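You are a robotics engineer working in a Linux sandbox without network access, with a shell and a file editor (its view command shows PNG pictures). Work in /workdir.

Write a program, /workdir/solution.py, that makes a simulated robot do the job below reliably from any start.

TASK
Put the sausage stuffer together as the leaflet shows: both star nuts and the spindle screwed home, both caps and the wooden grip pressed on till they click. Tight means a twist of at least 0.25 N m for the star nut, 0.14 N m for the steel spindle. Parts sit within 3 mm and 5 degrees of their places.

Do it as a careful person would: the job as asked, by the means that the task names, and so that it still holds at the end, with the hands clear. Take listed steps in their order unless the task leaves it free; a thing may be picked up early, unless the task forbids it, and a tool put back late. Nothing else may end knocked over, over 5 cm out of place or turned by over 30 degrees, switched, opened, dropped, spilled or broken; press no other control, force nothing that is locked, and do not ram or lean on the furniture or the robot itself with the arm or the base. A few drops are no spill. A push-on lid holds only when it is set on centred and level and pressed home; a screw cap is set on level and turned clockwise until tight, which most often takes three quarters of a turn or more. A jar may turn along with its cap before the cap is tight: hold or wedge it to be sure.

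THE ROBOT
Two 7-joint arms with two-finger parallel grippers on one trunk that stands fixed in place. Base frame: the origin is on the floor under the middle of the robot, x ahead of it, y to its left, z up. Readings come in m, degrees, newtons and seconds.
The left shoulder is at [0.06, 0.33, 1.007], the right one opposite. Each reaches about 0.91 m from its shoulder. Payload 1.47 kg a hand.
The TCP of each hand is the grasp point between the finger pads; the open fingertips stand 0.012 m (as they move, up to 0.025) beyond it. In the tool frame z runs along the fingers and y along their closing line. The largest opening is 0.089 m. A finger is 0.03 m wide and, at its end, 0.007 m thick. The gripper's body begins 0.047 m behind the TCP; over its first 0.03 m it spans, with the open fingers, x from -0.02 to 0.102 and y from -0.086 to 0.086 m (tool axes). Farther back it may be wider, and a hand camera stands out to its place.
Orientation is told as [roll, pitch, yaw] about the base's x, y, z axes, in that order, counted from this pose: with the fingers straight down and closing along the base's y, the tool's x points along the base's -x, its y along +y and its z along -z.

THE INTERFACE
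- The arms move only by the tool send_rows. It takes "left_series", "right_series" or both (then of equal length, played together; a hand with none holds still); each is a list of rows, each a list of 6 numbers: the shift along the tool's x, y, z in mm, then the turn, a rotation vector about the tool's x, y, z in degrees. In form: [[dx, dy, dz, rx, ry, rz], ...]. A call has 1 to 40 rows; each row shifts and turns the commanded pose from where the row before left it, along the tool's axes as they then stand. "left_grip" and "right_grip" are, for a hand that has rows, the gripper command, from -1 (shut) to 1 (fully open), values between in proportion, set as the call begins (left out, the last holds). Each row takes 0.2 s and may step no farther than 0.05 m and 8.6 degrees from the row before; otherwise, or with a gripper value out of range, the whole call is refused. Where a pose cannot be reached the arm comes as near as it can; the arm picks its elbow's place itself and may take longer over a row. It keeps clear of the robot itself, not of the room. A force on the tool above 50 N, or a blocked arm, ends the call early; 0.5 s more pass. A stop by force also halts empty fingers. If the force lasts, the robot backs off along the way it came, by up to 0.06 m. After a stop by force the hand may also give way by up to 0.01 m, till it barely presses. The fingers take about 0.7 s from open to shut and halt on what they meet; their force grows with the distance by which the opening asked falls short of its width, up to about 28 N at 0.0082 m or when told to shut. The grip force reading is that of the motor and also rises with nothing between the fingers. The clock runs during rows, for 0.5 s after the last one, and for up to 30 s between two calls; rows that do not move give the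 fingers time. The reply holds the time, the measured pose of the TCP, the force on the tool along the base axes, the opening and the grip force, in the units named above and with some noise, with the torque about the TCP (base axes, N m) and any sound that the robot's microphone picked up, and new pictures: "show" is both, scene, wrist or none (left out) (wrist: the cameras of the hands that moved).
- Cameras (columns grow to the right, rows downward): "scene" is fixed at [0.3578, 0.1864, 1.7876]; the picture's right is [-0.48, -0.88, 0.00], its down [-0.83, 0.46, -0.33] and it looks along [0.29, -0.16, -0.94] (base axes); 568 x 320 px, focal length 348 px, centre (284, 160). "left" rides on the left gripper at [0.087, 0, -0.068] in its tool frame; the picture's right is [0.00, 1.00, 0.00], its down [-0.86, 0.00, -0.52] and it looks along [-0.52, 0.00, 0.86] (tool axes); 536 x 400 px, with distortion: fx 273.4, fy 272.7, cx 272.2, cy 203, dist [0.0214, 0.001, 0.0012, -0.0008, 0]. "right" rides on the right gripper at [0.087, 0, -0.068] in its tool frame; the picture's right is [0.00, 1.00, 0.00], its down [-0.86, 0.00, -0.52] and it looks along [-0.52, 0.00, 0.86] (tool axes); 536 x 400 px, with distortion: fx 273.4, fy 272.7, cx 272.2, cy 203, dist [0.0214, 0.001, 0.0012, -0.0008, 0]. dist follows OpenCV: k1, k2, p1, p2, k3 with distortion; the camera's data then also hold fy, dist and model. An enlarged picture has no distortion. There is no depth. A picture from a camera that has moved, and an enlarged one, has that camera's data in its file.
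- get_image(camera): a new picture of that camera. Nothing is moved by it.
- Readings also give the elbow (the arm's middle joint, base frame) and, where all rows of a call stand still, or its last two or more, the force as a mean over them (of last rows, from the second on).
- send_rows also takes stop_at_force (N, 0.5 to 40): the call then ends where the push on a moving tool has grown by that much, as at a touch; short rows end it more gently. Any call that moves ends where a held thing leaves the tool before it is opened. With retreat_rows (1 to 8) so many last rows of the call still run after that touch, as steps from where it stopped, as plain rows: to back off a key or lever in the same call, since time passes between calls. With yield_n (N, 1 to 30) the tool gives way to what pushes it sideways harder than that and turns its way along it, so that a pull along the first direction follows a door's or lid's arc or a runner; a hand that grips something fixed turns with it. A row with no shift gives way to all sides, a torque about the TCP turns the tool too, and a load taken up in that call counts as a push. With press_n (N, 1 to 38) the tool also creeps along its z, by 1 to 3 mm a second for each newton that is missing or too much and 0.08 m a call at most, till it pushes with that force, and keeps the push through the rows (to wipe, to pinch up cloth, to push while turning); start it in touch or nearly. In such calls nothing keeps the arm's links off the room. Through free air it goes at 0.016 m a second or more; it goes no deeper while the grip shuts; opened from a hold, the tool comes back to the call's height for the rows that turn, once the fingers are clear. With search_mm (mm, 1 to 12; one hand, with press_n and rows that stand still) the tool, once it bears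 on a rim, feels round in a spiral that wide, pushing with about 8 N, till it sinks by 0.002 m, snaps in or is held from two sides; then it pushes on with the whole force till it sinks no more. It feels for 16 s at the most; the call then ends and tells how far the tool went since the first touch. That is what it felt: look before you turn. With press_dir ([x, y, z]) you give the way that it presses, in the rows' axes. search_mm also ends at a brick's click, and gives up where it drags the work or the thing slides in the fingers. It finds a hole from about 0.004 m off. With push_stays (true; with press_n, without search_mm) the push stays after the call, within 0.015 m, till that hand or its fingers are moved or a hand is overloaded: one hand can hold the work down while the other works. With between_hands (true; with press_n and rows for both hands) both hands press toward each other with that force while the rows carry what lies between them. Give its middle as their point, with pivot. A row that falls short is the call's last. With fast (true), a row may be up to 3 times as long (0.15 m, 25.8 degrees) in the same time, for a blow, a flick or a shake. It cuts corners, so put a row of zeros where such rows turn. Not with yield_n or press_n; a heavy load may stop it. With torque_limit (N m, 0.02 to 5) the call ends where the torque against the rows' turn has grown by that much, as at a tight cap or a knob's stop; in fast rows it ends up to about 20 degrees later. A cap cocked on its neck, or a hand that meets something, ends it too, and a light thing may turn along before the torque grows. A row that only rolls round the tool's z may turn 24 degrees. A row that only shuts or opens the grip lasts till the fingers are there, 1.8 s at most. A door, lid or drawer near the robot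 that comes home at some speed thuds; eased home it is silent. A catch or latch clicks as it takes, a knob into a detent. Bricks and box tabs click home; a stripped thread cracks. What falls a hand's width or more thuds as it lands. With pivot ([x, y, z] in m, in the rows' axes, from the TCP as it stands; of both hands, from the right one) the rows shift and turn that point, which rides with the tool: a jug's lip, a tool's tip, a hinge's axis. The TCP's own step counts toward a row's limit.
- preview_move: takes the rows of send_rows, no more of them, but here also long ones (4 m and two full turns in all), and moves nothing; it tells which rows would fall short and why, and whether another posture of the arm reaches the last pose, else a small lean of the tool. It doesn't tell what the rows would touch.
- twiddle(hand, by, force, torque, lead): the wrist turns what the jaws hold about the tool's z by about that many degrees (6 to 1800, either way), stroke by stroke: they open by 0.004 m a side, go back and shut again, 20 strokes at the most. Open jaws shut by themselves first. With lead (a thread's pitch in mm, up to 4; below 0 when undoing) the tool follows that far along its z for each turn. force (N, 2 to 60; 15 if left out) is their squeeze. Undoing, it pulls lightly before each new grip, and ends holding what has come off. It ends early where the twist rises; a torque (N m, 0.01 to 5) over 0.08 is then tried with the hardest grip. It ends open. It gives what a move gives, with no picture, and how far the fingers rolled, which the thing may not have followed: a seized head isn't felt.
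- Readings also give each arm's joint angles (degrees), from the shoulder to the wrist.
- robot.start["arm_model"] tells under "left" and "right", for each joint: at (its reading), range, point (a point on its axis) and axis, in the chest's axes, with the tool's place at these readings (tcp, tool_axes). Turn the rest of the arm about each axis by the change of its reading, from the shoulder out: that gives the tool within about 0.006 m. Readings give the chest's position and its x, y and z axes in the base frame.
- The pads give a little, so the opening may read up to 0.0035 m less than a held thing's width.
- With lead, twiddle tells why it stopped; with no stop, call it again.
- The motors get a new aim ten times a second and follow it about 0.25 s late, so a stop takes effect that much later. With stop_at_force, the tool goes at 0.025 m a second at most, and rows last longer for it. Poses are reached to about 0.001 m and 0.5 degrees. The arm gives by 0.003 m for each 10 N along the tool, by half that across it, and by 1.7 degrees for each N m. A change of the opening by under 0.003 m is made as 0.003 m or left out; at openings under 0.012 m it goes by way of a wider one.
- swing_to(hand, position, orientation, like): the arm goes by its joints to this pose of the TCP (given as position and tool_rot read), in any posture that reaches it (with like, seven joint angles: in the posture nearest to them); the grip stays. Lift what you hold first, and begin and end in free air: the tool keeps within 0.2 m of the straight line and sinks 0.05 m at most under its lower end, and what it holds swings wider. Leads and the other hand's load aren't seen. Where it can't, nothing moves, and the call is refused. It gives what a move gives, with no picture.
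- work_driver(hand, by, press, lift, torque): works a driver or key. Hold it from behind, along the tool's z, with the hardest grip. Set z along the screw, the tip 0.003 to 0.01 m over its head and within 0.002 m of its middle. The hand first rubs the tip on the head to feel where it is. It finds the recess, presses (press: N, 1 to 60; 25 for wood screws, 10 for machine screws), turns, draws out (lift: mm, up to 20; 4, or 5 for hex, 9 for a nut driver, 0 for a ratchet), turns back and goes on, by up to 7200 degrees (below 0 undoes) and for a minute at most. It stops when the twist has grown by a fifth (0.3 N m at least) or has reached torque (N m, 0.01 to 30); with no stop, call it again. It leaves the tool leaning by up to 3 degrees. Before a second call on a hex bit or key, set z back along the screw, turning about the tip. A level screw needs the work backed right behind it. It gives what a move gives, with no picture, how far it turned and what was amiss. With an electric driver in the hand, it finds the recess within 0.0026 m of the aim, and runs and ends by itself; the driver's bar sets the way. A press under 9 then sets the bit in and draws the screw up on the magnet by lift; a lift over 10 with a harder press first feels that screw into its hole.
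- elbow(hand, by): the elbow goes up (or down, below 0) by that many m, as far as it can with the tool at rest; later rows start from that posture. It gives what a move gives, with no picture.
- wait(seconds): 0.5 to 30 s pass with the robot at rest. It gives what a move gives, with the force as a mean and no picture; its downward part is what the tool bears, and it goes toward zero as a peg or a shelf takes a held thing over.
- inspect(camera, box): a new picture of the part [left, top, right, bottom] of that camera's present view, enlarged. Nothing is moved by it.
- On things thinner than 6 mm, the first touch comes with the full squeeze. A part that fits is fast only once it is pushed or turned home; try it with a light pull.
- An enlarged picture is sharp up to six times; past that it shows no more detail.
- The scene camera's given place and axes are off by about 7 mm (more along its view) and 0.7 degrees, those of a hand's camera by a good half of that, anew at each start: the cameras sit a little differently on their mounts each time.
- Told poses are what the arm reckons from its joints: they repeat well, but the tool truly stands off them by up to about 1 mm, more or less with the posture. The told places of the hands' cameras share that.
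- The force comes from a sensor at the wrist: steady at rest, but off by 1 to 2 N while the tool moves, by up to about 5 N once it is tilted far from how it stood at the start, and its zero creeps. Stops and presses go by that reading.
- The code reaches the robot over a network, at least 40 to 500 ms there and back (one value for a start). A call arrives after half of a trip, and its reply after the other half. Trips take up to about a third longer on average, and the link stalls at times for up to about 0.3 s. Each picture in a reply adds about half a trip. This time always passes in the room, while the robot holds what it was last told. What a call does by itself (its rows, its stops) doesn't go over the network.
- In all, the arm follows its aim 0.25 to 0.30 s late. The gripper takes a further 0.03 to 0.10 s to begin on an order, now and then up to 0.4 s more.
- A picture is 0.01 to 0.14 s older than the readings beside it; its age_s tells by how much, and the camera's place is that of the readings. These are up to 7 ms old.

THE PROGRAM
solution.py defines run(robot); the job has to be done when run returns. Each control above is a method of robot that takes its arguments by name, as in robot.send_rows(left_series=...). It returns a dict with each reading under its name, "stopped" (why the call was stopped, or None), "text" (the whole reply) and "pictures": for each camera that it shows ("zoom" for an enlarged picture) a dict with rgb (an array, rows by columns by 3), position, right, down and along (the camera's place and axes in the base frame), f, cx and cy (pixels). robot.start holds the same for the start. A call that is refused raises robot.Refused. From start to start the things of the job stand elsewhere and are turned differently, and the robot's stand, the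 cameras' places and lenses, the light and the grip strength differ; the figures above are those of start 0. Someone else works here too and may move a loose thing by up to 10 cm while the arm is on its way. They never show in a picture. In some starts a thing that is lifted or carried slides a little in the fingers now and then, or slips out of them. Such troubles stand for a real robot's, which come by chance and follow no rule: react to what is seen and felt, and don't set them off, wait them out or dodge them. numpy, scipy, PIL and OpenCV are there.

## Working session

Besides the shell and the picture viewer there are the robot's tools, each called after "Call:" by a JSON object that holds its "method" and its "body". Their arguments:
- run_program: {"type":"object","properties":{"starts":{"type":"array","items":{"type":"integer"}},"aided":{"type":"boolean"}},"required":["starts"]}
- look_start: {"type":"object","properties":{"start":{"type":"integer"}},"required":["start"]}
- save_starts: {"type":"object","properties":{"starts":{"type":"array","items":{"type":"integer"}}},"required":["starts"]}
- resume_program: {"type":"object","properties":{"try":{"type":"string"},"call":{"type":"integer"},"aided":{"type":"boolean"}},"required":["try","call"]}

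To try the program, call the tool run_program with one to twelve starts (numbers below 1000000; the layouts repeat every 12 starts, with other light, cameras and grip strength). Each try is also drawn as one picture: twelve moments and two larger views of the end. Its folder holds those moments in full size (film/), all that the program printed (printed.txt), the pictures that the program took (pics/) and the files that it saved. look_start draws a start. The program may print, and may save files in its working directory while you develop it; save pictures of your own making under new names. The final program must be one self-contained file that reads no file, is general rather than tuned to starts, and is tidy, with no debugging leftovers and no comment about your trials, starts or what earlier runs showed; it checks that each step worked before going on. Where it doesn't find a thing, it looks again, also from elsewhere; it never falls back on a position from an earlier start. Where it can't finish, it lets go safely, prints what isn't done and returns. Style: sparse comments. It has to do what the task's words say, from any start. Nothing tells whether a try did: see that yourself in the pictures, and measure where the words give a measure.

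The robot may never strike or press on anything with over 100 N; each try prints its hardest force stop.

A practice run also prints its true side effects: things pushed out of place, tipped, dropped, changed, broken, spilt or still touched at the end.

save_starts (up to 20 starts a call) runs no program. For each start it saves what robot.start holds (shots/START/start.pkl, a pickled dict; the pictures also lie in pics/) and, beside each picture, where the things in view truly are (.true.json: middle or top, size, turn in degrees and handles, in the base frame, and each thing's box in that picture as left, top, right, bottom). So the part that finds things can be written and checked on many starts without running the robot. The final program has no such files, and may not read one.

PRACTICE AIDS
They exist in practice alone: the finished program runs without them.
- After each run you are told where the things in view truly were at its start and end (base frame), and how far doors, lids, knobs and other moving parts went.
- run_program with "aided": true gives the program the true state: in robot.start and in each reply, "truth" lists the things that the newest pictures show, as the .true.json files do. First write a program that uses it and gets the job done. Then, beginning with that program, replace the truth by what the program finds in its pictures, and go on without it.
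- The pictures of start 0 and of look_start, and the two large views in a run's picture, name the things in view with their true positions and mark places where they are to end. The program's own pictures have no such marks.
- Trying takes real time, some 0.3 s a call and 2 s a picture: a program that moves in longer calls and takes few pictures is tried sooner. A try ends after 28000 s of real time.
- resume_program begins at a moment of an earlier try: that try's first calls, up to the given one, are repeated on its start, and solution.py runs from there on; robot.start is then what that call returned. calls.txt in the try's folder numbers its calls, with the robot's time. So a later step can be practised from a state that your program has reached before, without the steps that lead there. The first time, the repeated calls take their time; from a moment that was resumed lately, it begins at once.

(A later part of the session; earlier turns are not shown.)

View /workdir/v/a.png

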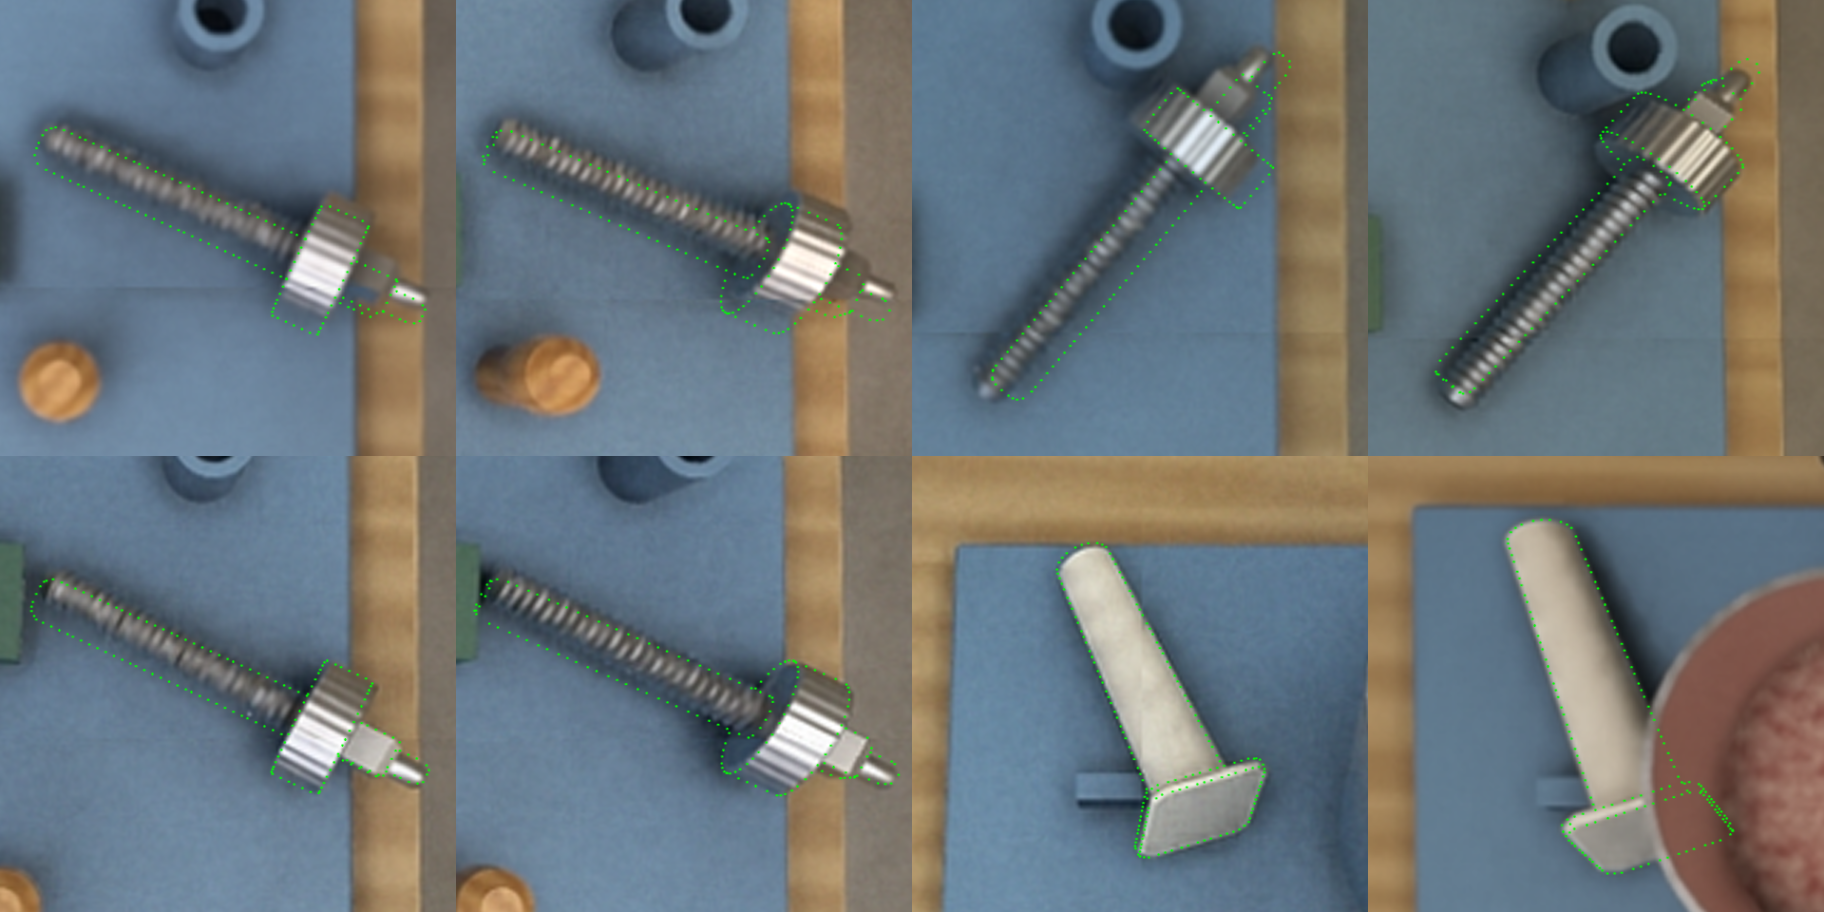

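```bash
cd /workdir && ls && wc -l src/* && cat src/a_math.py src/b_solids.py
```

```text
check.py
data
exp
mont.py
o1.txt
o2.txt
pics
runs
sh.py
shots
solution.py
src
start0
v
   97 src/a_math.py
  163 src/b_solids.py
   85 src/c_parts.py
  167 src/d_vision.py
  234 src/e_arm.py
  179 src/f_bench.py
  925 total
"""Assembles the sausage stuffer: finds each part with the hand cameras, plans a grip for it and fits it."""
from functools import lru_cache

import cv2
import numpy as np
from scipy.spatial import cKDTree
from scipy.spatial.transform import Rotation

MM = 0.001
X, Y, Z = np.eye(3)


class Trouble(Exception):
    """A step did not work out."""


# ---------------------------------------------------------------- poses

def dot(a, b):
    return np.einsum("...i,...i->...", a, b)


def norm(v):
    return np.sqrt(dot(v, v))


def unit(v):
    v = np.asarray(v, float)
    return v / (norm(v)[..., None] + 1e-12)


def pose(rotation=None, position=(0, 0, 0)):
    T = np.eye(4)
    if rotation is not None:
        T[:3, :3] = rotation
    T[:3, 3] = position
    return T


def shift(v):
    return pose(None, v)


def mm(x, y, z):
    return np.array([x, y, z]) * MM


def turn(axis, degrees, about=(0, 0, 0)):
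    R = Rotation.from_rotvec(unit(axis) * np.radians(degrees)).as_matrix()
    return pose(R, about - R @ about)


def inv(T):
    return np.linalg.inv(T)


def apply(T, points):
    return points @ T[:3, :3].T + T[:3, 3]


def rotvec(R):
    return Rotation.from_matrix(R[..., :3, :3]).as_rotvec()


def nudged(T, step, about):
    R = Rotation.from_rotvec(step[3:]).as_matrix()
    return pose(R, about - R @ about + step[:3]) @ T


def angle(a, b):
    return np.degrees(np.arccos(np.clip(np.sum(unit(a) * unit(b), -1), -1, 1)))


def heading(v):
    return np.degrees(np.arctan2(v[..., 1], v[..., 0]))


def level(degrees):
    a = np.radians(degrees)
    return np.stack([np.cos(a), np.sin(a), 0 * a], -1)


def frame(z, y, position=(0, 0, 0)):
    z = unit(z)
    x = unit(np.cross(y, z))
    return pose(np.c_[x, np.cross(z, x), z], position)


def between(A, B, share):
    R = Rotation.from_rotvec(rotvec(inv(A) @ B) * share).as_matrix()
    return pose(A[:3, :3] @ R, A[:3, 3] + (B[:3, 3] - A[:3, 3]) * share)


def gap(A, B):
    return norm(A[:3, 3] - B[:3, 3]), np.degrees(norm(rotvec(inv(A) @ B)))


# ---------------------------------------------------------------- solids

def spread(count):
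    count = max(int(np.ceil(count)), 1)
    return (np.arange(count) + 0.5) / count


def rows_of(*columns):
    return np.concatenate([c.reshape(-1, 3) for c in np.broadcast_arrays(*columns)], 1)


class Solid:
    """An outline in mm, counter-clockwise. Edge rows hold a point, its tangent and both faces' normals."""

    def __init__(self, outline, colour, at=(0, 0, 0), hole=()):
        self.colour, self.at = colour, mm(*at)
        loops = [np.array(loop) * MM for loop in (outline, hole) if len(loop)]
        last, self.a, self.b = (np.concatenate([np.roll(loop, k, 0) for loop in loops]) for k in (1, 0, -1))
        self.along = unit(self.b - self.a)
        self.before, self.out = (v[:, ::-1] * [1, -1] for v in (unit(self.a - last), self.along))
        self.corner = angle(self.before, self.out) > 39


class Lathe(Solid):
    def sweep(self, degrees, rz):
        return level(degrees)[:, None] * rz[..., :1] + Z * rz[..., 1:]

    def sample(self, step):
        creases, contours, skin = [], [], []
        sides = spread(72) * 360
        for i, (a, b, out) in enumerate(zip(self.a, self.b, self.out)):
            line = a + (b - a) * spread(norm(b - a) / step)[:, None]
            if a[0] > 0:
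                ring = spread(max(2 * np.pi * a[0] / step, 16)) * 360
                (creases if self.corner[i] else contours).append(rows_of(
                    self.sweep(ring, a), level(ring + 90)[:, None],
                    self.sweep(ring, self.before[i]), self.sweep(ring, out)))
            if out[0] > 0.2:
                contours.append(rows_of(self.sweep(sides, line), self.sweep(sides, self.along[i]),
                                        self.sweep(sides - 2.5, out), self.sweep(sides + 2.5, out)))
            for point in line[line[:, 0] > 0]:
                ring = spread(2 * np.pi * point[0] / step) * 360
                skin.append(rows_of(self.sweep(ring, point), self.sweep(ring, out)))
        return creases, contours, skin

    def blocks(self, start, way):
        (r0, z0), (r1, z1) = self.a.T, self.b.T
        flat = z0 == z1
        z, dz = start[:, 2:], way[:, 2:] + 1e-12
        pp, pd, dd = (np.sum(u[:, :2] * v[:, :2], 1)[:, None] for u, v in ((start, start), (start, way), (way, way)))
        t = (z0[flat] - z) / dz
        rr = pp + 2 * t * pd + t * t * dd
        hit = ((t > 0) & (t < 1) & ((rr - r0[flat] ** 2) * (rr - r1[flat] ** 2) < 0)).any(1)
        r0, z0, r1, z1 = r0[~flat], z0[~flat], r1[~flat], z1[~flat]
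        slope = (r1 - r0) / (z1 - z0)
        r, dr = r0 + slope * (z - z0), slope * dz
        a, b = dd - dr * dr + 1e-15, pd - r * dr
        root = b * b - a * (pp - r * r)
        for sign in (-1, 1):
            t = (sign * np.sqrt(np.abs(root)) - b) / a
            hit |= ((root > 0) & (t > 0) & (t < 1) & ((z + t * dz - z0) * (z + t * dz - z1) < 0)).any(1)
        return hit


class Prism(Solid):
    def __init__(self, outline, low, high, colour, **where):
        super().__init__(outline, colour, **where)
        self.low, self.high = low * MM, high * MM

    def covers(self, points):
        (x0, y0), (x1, y1), x, y = self.a.T, self.b.T, points[:, :1], points[:, 1:2]
        return (((y0 > y) != (y1 > y)) & (x < x0 + (y - y0) * (x1 - x0) / (y1 - y0 + 1e-15))).sum(1) % 2 == 1

    def sample(self, step):
        creases, contours, skin = [], [], []
        ups = Z * (self.low + (self.high - self.low) * spread((self.high - self.low) / step))[:, None]
        lifted = (np.c_[v, np.zeros(len(v))] for v in (self.a, self.b, self.along, self.out, self.before))
        for corner, a, b, along, out, before in zip(self.corner, *lifted):
            line = a + (b - a) * spread(norm(b - a) / step)[:, None]
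            creases += [rows_of(line + Z * self.low, along, out, -Z), rows_of(line + Z * self.high, along, out, Z)]
            (creases if corner else contours).append(rows_of(a + ups, Z, before, out))
            skin.append(rows_of(line[:, None] + ups, out))
        spans = (lo + (hi - lo) * spread((hi - lo) / step) for lo, hi in zip(self.a.min(0), self.a.max(0)))
        face = np.stack(np.meshgrid(*spans, [0.0]), -1).reshape(-1, 3)
        face = face[self.covers(face)]
        return creases, contours, skin + [rows_of(face + Z * self.low, -Z), rows_of(face + Z * self.high, Z)]

    def blocks(self, start, way):
        side = self.b - self.a
        dx, dy = self.a[:, 0] - start[:, :1], self.a[:, 1] - start[:, 1:2]
        cross = way[:, :1] * side[:, 1] - way[:, 1:2] * side[:, 0] + 1e-15
        t = (dx * side[:, 1] - dy * side[:, 0]) / cross
        s = (dx * way[:, 1:2] - dy * way[:, :1]) / cross
        z = start[:, 2:] + t * way[:, 2:]
        hit = ((t > 0) & (t < 1) & (s >= 0) & (s <= 1) & (z > self.low) & (z < self.high)).any(1)
        for height in (self.low, self.high):
            t = (height - start[:, 2]) / (way[:, 2] + 1e-12)
            hit |= (t > 0) & (t < 1) & self.covers(start + way * t[:, None])
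        return hit


def block(x, y, z, colour):
    (x0, x1), (y0, y1) = sorted(x), sorted(y)
    return Prism([(x0, y0), (x1, y0), (x1, y1), (x0, y1)], *z, colour)


def pin(x, y, radius, low, high, tip, taper, colour="steel"):
    return Lathe([(0, low), (radius, low), (radius, high - taper), (tip, high), (0, high)], colour, at=(x, y, 0))


class Shape:
    def __init__(self, solids, step=1.5):
        self.solids, self.step = solids, step * MM
        edges, sharp, skin, colours = [], [], [], []
        for solid in solids:
            creases, contours, faces = solid.sample(self.step)
            for rows, store in ((creases + contours, edges), (faces, skin)):
                rows = np.concatenate(rows)
                rows[:, :3] += solid.at
                store.append(rows.reshape(len(rows), -1, 3))
            sharp.append(np.arange(len(edges[-1])) < sum(map(len, creases)))
            colours += [solid.colour] * len(skin[-1])
        self.edges, self.sharp, self.skin = map(np.concatenate, (edges, sharp, skin))
        self.colours = np.array(colours)
        self.dense = points = np.r_[self.edges[self.sharp, 0], self.skin[:, 0]]
        self.cloud = points[np.unique(np.floor(points / (3 * MM)), axis=0, return_index=True)[1]]
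        self.middle = (points.min(0) + points.max(0)) / 2
        self.radius = norm(points - self.middle).max()
        cones = dot(self.skin[:, 0] - self.middle, self.skin[:, 1])
        self.centroid = self.middle + 0.75 * cones @ (self.skin[:, 0] - self.middle) / cones.sum()

    def hides(self, points, eye):
        hidden = np.zeros(len(points), bool)
        way = eye - points
        near = norm(np.cross(self.middle - points, unit(way))) < self.radius
        if near.any():
            for solid in self.solids:
                hidden[near] |= solid.blocks(points[near] - solid.at, way[near])
        return hidden

    def outline(self, eye):
        way = eye - self.edges[:, 0]
        first, second = (np.einsum("ij,ij->i", way, self.edges[:, k]) > 0 for k in (2, 3))
        return np.flatnonzero((first != second) | (self.sharp & first))



class Wire:
    """Straight edges alone, for fitting to a silhouette."""

    def __init__(self, lines):
        ends = np.array(lines) * MM
        self.edges = np.concatenate([rows_of(a + (b - a) * spread(20)[:, None], unit(b - a), Z, Z)
                                     for a, b in ends]).reshape(-1, 4, 3)
        self.middle = ends.mean((0, 1))

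    def hides(self, points, eye):
        return np.zeros(len(points), bool)

    def outline(self, eye):
        return np.arange(len(self.edges))
```

```bash
cd /workdir && cat src/c_parts.py src/d_vision.py
```

```text
# ---------------------------------------------------------------- the parts, in mm from the middle of their feet

BASE = Shape([block((-109.8, 109.8), (-67.8, 67.8), (4, 15.7), "green"),
              Lathe([(44, 16), (49, 16), (49, 23), (45.2, 23), (44, 21)], "green"),
              *[pin(x, 0, 3.9, 16, 169, 2.9, 3) for x in (-80, 80)],
              *[pin(x, -52.5, 3, 16, 40, 2, 2) for x in (-26, 26)]])
CANISTER = Shape([Lathe([(0, 0), (42.6, 0), (42.6, 100), (41.5, 100), (40, 97), (40, 3), (0, 3)], "steel"),
                  Lathe([(0, 50), (39.9, 50), (39.9, 59), (0, 59)], "pink"),
                  block((-21, 21), (-49.7, -41.5), (8, 48), "steel"), block((-21, 21), (-56.7, -49.7), (8, 11), "steel"),
                  *[block((s * 19, s * 21), (-54.5, -49.7), (11, 48), "steel") for s in (-1, 1)],
                  *[block((s * 12.5, s * 21), (-56.7, -54.5), (11, 48), "steel") for s in (-1, 1)],
                  *[block((-5, 5), (42, 60.5), z, "steel") for z in ((40.5, 46.3), (90.6, 95.8))],
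                  block((-7.7, 7.7), (60.5, 78), (39, 99.7), "black")])
NOZZLE = Shape([Prism([(16.7, -14), (16.7, 14), (14, 16.7), (-14, 16.7), (-16.7, 14), (-16.7, -14), (-14, -16.7),
                       (14, -16.7)], 0, 3, "white"), Lathe([(0, 3), (11, 3), (8, 87), (0, 87)], "white")], 1.0)
PISTON = Shape([Lathe([(0, 0), (38, 0), (39.25, 2), (39.25, 12), (0, 12)], "steel"),
                Lathe([(0, 12), (39.2, 12), (38, 14), (14, 14), (14, 36), (9.4, 36), (7.4, 34), (7.4, 18), (0, 18)], "white"),
                pin(27, 0, 2.5, 14, 23, 1.5, 2)], 1.2)
VENT_CAP = Shape([pin(0, 0, 7, 0, 26, 5.5, 2, "yellow")], 0.7)
TUBE = Shape([Lathe([(4.5, 1.5), (5.75, 0), (9, 0), (9, 130), (5.75, 130), (4.5, 128.5)], "steel")], 1.0)
CROSSBAR = Shape([block((-97, 97), (-15, 15), (0, 13.8), "green"),
                  Lathe([(6.5, 14), (13, 14), (13, 32), (8, 32), (6.5, 30.5)], "yellow"),
                  *[Lathe([(0, 13.8), (4.45, 13.8), (4.45, 13.9), (0, 13.9)], "steel", at=(x, 0, 0)) for x in (-80, 80)]], 1.2)
NUT = Shape([Prism([level(a)[:2] * (17.8 + 2.2 * level(6 * a)[0]) for a in np.arange(48) * 7.5], 7, 20, "black"),
             Lathe([(0, 0), (9, 0), (9, 7), (0, 7)], "black"),
             Lathe([(0, 20), (4.36, 20), (4.36, 20.1), (0, 20.1)], "black")], 1.0)
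SPINDLE = Shape([Lathe([(0, 0), (4.4, 0), (5.8, 2), (5.8, 74.8), (16, 74.8), (16, 87.8), (0, 87.8)], "steel"),
                 block((-5, 5), (-5, 5), (87.8, 100.3), "steel"), pin(0, 0, 3.1, 100.3, 110, 2, 2)], 0.8)
WHEEL = Shape([Lathe([(34, 2.5), (36, 0.5), (43, 0.5), (45, 2.5), (45, 10), (43, 12), (36, 12), (34, 10)], "black"),
               *[block(*sides[::order], z, "black") for s in (-1, 1) for order in (1, -1)
                 for *sides, z in (((s * 13.4, s * 34), (-3.85, 3.85), (2.3, 9.8)),)],
               Prism([(-13.4, -13.4), (13.4, -13.4), (13.4, 13.4), (-13.4, 13.4)], 0, 12, "black",
                     hole=[(-5.5, -5.5), (-5.5, 5.5), (5.5, 5.5), (5.5, -5.5)]),
               pin(39.4, 0, 3, 12, 26, 2, 2)], 1.0)
GRIP = Shape([Lathe([(0, 0), (8.45, 0), (8.4, 15.7), (10.45, 28), (9.5, 36), (5, 40), (0, 40)], "wood")], 0.8)
RED_CAP = Shape([Lathe([(0, 0), (11, 0), (11, 15), (6, 17.2), (0, 18)], "red")], 0.7)
BOARD = Shape([block((-154.5, 154.5), (-114.5, 114.5), (0, 8), "blue")], 4.0)
PEGS = Shape([Lathe([(6.55, 8), (10.6, 8), (10.6, 38), (6.55, 38)], "blue", at=(115, 50, 0)),
              *[pin(x, -80, 2.5, 8, 17, 2, 1, "blue") for x in (65, 125)]])
CRADLE = Shape([block((-115, -95), (35, 42), (8, 16), "blue")])
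FINGER_EDGES = Wire([np.multiply(line, [1, s, 1]) for s in (-1, 1) for line in (
    [(16.64, 51.0, -4.06), (16.68, 51.0, 7.94)], [(16.68, 50.2, 9.34), (16.68, 46.8, 9.34)],
    [(11.04, 44.4, 10.86), (-10.96, 44.4, 10.94)], [(-13.97, 44.3, 8.05), (-14.07, 44.3, -20.95)])])


class Part:
    """A part, how it looks and can lie (tilts in degrees), where it may be gripped, and its seats on other parts."""

    def __init__(self, name, shape, colour, folds, tilts=(0,), grips=(), seats=(), key=None, **fitting):
        self.name, self.shape, self.colour, self.folds = name, shape, colour, folds
        self.tilts, self.grips, self.seats, self.fitting = tilts, grips, seats, fitting
        self.key = key and (Shape(shape.solids[-key[0]:], 0.7), key[1])
        self.parent = self.place = None

    @property
    def pose(self):
        return self.parent.pose @ self.place if self.parent else self.place

    @property
    def root(self):
        return self.parent.root if self.parent else self


def make_parts():
    return [Part("base", BASE, "green", 1, key=(2, 2)), Part("canister", CANISTER, "pink", 1), Part("piston", PISTON, "white", 1, key=(1, 90)),
            Part("crossbar", CROSSBAR, "green", 2), Part("handwheel", WHEEL, "black", 1, key=(1, 4)),
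            Part("nozzle", NOZZLE, "white", 4, (90, 95.7, 0)), Part("nut", NUT, "black", 6), Part("nut", NUT, "black", 6),
            Part("tube", TUBE, "steel", 0, (0, 90)), Part("tube", TUBE, "steel", 0, (0, 90)),
            Part("spindle", SPINDLE, "steel", 4, (82.1, 0)), Part("red", RED_CAP, "red", 0, (0, 90)),
            Part("vent", VENT_CAP, "yellow", 0, (0, 90)), Part("grip", GRIP, "wood", 0, (0, 86))]


def advance(width):
    """How far, in mm, the fingers have moved forward from fully open."""
    return np.sqrt(55 ** 2 - (width / 2 - 8.99) ** 2) - 42.04


@lru_cache(None)
def finger_shape(width):
    a, h = advance(width), width / 2
    boxes = [(13.88, h - 0.04, h + 1.17, a - 25, a + 10.91), (16.65, h + 1.17, h + 6.85, a - 26, a + 9.62),
             (8.66, h + 6.85, h + 13.8, a - 36, a + 1)]
    return Shape([block((-x, x), (s * y0, s * y1), z, "black") for x, y0, y1, *z in boxes for s in (-1, 1)])


# ---------------------------------------------------------------- pictures

# Middle and spread of log(red / green), log(blue / green) and log(brightness), with the table's wood as the reference.
TABLE_TONE = np.array([153, 128, 89], np.float32)
TONES = {"green": ((-0.34, -0.19, 4.5), (0.13, 0.10, 0.5)), "pink": ((0.38, -0.11, 4.95), (0.12, 0.08, 0.4)),
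         "white": ((0.02, -0.08, 5.32), (0.07, 0.10, 0.25)), "black": ((0.0, -0.01, 3.9), (0.10, 0.12, 0.75)),
         "yellow": ((0.24, -1.5, 5.1), (0.14, 0.80, 0.6)), "red": ((1.05, -0.14, 4.9), (0.50, 0.20, 0.7)),
         "wood": ((0.33, -0.58, 4.9), (0.11, 0.20, 0.5)), "steel": ((0.0, -0.04, 5.0), (0.09, 0.12, 0.7)),
         "blue": ((-0.24, 0.17, 4.85), (0.12, 0.12, 0.5))}


def camera_of(picture):
    return frame(picture["along"], picture["down"], picture["position"])


def thinned(items, most):
    return items if len(items) <= most else items[(spread(most) * len(items)).astype(int)]


def slopes_of(rgb):
    soft = cv2.GaussianBlur(rgb.astype(np.float32), (0, 0), 0.9)
    light = cv2.blur(soft.mean(2), (21, 21))[..., None] + 30
    return [cv2.Sobel(soft, -1, dx, 1 - dx, scale=1 / 8) / light for dx in (1, 0)]


class View:
    """A picture with its camera, and the (shape, pose) pairs that always stand in its way."""

    def __init__(self, picture, camera, screens=()):
        self.rgb, self.f = picture["rgb"], picture["f"]
        self.centre = np.array([picture["cx"], picture["cy"]]) - 0.5
        self.camera, self.screens = camera, list(screens)
        self.size = np.array(self.rgb.shape[1::-1])
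        self.slopes = slopes_of(self.rgb)
        self.maps = self.tones = None

    @property
    def eye(self):
        return self.camera[:3, 3]

    def pixels(self, points):
        p = (points - self.eye) @ self.camera[:3, :3]
        return self.centre + self.f * p[..., :2] / np.maximum(p[..., 2:], MM)

    def ground(self, pixels, height):
        rays = np.c_[(pixels - self.centre) / self.f, np.ones(len(pixels))] @ self.camera[:3, :3].T
        return self.eye + rays * (height - self.eye[2]) / np.minimum(rays[:, 2:], -0.05)

    def lookup(self, image, points):
        uv = np.clip(self.pixels(points) + 0.5, 0, self.size - 1).astype(int)
        return image[uv[..., 1], uv[..., 0]]

    def likeness(self, colour):
        """A picture of how well each pixel matches the colour, from 0 to 1."""
        if self.tones is None:
            soft = cv2.GaussianBlur(self.rgb.astype(np.float32), (0, 0), 0.8) + 4
            red, green, blue = soft.transpose(2, 0, 1)
            wood = soft[(red > 1.45 * blue) & (green > 1.15 * blue) & (red > 80)]
            soft *= TABLE_TONE / np.median(wood, 0) if len(wood) > 500 else 1
            self.tones = np.log(np.dstack([red / green, blue / green, soft.max(2)]))
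        middle, scatter = np.array(TONES[colour], np.float32)
        away = (self.tones - middle) / scatter
        return 1 / (1 + np.square(dot(away * away, away * away)))

    def shows(self, points, screens=()):
        uv = self.pixels(points)
        seen = ((uv > 4) & (uv < self.size - 5)).all(1)
        for shape, T in [*screens, *self.screens]:
            if seen.any():
                back = inv(T)
                seen[seen] = ~shape.hides(apply(back, points[seen]), apply(back, self.eye))
        return seen

    def edges(self, group, screens=(), most=400):
        """Points and tangents of the edges that this view shows of a group of (shape, pose) pairs."""
        found = []
        for shape, T in group:
            rows = shape.edges[shape.outline(apply(inv(T), self.eye))] @ T[:3, :3].T
            rows[:, 0] += T[:3, 3]
            uv = self.pixels(rows[:, 0])
            found.append(thinned(rows[((uv > 0) & (uv < self.size)).all(1)], most))
        points, tangents, first, second = np.concatenate(found).transpose(1, 0, 2)
        seen = self.shows(points + 0.3 * MM * unit(first + second), [*group, *screens])
        seen &= norm(np.cross(unit(points - self.eye), tangents)) > 0.2
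        return points[seen], tangents[seen]

    def trace(self, points, tangents, reach):
        """For each model edge point: its side direction, the picture edge's offset along it, and that edge's weight."""
        side = unit(np.cross(points - self.eye, tangents))
        uv = self.pixels(points)
        along = unit(self.pixels(points + 1e-4 * tangents) - uv)
        normal = along[:, ::-1] * [1, -1]
        scale = dot(self.pixels(points + 1e-4 * side) - uv, normal) / 1e-4 + 1e-9
        span = int(np.clip(np.ceil(reach * np.median(np.abs(scale))), 2, 60)) + 1
        paces = np.arange(-span, span + 1)
        grid = uv[:, None] + normal[:, None] * paces[:, None]
        gx, gy = (sum(cv2.remap(slope, (grid + k * along[:, None]).astype(np.float32), None, cv2.INTER_LINEAR)
                      for k in (-2, 0, 2)) / 3 for slope in self.slopes)
        strength, skew = (norm(gx * d[:, :1, None] + gy * d[:, 1:, None]) for d in (normal, along))
        left, mid, right = strength[:, :-2], strength[:, 1:-1], strength[:, 2:]
        clear = np.maximum(mid - 2 * skew[:, 1:-1] - 0.006, 0)
        weight = clear / (clear + 0.02) * ((mid > left) & (mid >= right))
        best = np.arange(len(uv)), np.argmax(weight * np.exp(-1.5 * (paces[1:-1] / span) ** 2), 1)
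        peak = 0.5 * (left[best] - right[best]) / np.minimum(left[best] - 2 * mid[best] + right[best], -1e-9)
        return side, (paces[1:-1][best[1]] + np.clip(peak, -1, 1)) / scale, weight[best]

    def response(self, points, tangents, offsets):
        """For each offset: the summed strength of like-running picture edges near the shifted points."""
        if self.maps is None:
            size = self.size * min(1.0, np.median(norm(points - self.eye)) / (self.f * 0.5 * MM))
            gx, gy = slopes_of(cv2.resize(self.rgb, size.astype(int), interpolation=cv2.INTER_AREA))
            maps = []
            for c, s, _ in level(np.arange(12) * 15.0).tolist():
                clear = np.maximum(norm(gy * c - gx * s) - 1.5 * norm(gx * c + gy * s) - 0.006, 0)
                maps.append(cv2.GaussianBlur(cv2.dilate(255 * clear / (clear + 0.03), None), (0, 0), 1.0))
            self.maps = np.array(maps).astype(np.uint8)
        size = np.array(self.maps.shape[:0:-1])
        runs = np.round(heading(self.pixels(points + 1e-4 * tangents) - self.pixels(points)) / 15).astype(int) % 12
        uv = np.clip((self.pixels(points + offsets[:, None]) + 0.5) * (size / self.size), 0, size - 1).astype(int)
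        return self.maps[runs, uv[..., 1], uv[..., 0]].sum(1) / 255


def scan(group, offsets, views, screens=()):
    """The score and motion of the offset at which a group's edges meet most picture edges."""
    total, count = np.zeros(len(offsets)), 15
    for view in views:
        points, tangents = view.edges(group, screens, 150)
        if len(points):
            total += view.response(points, tangents, offsets)
            count += len(points)
    return total.max() / count, shift(offsets[total.argmax()])


def leeway(millimetres, degrees, axes=np.eye(4)):
    """How firmly a fit is held to its first guess: the standard deviations along and about the given axes."""
    both = np.kron(np.eye(2), axes[:3, :3])
    return both @ np.diag(np.r_[np.multiply(millimetres, MM), np.radians(degrees)] ** -2.0) @ both.T


def refine(group, views, firmness, screens=(), reaches=(3, 3, 2, 2, 1.2, 1.2, 0.7, 0.7), sway=0.002):
    """Fits a rigid group of (shape, pose) pairs to the picture edges. Gives its edges' support and its motion.

    Each view as a whole may be off by the share sway of its distance."""
    about = apply(group[0][1], group[0][0].middle)
    state, support, found = np.zeros(6), 0.0, []
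    for i, reach in enumerate(np.multiply(reaches, MM)):
        motion = nudged(np.eye(4), state, about)
        if i % 2 == 0:
            moved, back = [(shape, motion @ T) for shape, T in group], inv(motion)
            found = [(view, *view.edges(moved, screens)) for view in views]
        H, g, hits, count = firmness.copy(), -firmness @ state, 0.0, 5
        for view, points, tangents in found:
            if len(points):
                points = apply(motion @ back, points)
                side, offset, weight = view.trace(points, tangents, reach)
                distance = np.median(norm(points - view.eye))
                weight = weight / (1 + (offset / max(reach / 2, 2 * distance / view.f)) ** 2) ** 2
                hits, count = hits + weight.sum(), count + len(points)
                J = np.c_[side, np.cross(points - about - state[:3], side), offset]
                N = J.T @ (J * weight[:, None]) / (0.3 * MM + distance / view.f) ** 2
                N -= N[:, :3] @ np.linalg.solve(N[:3, :3] + np.eye(3) / (sway * distance) ** 2, N[:3])
                H, g = H + N[:6, :6], g + N[:6, 6]
        state += np.linalg.solve(H, g)
        support = hits / count
    return support, nudged(np.eye(4), state, about)
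```

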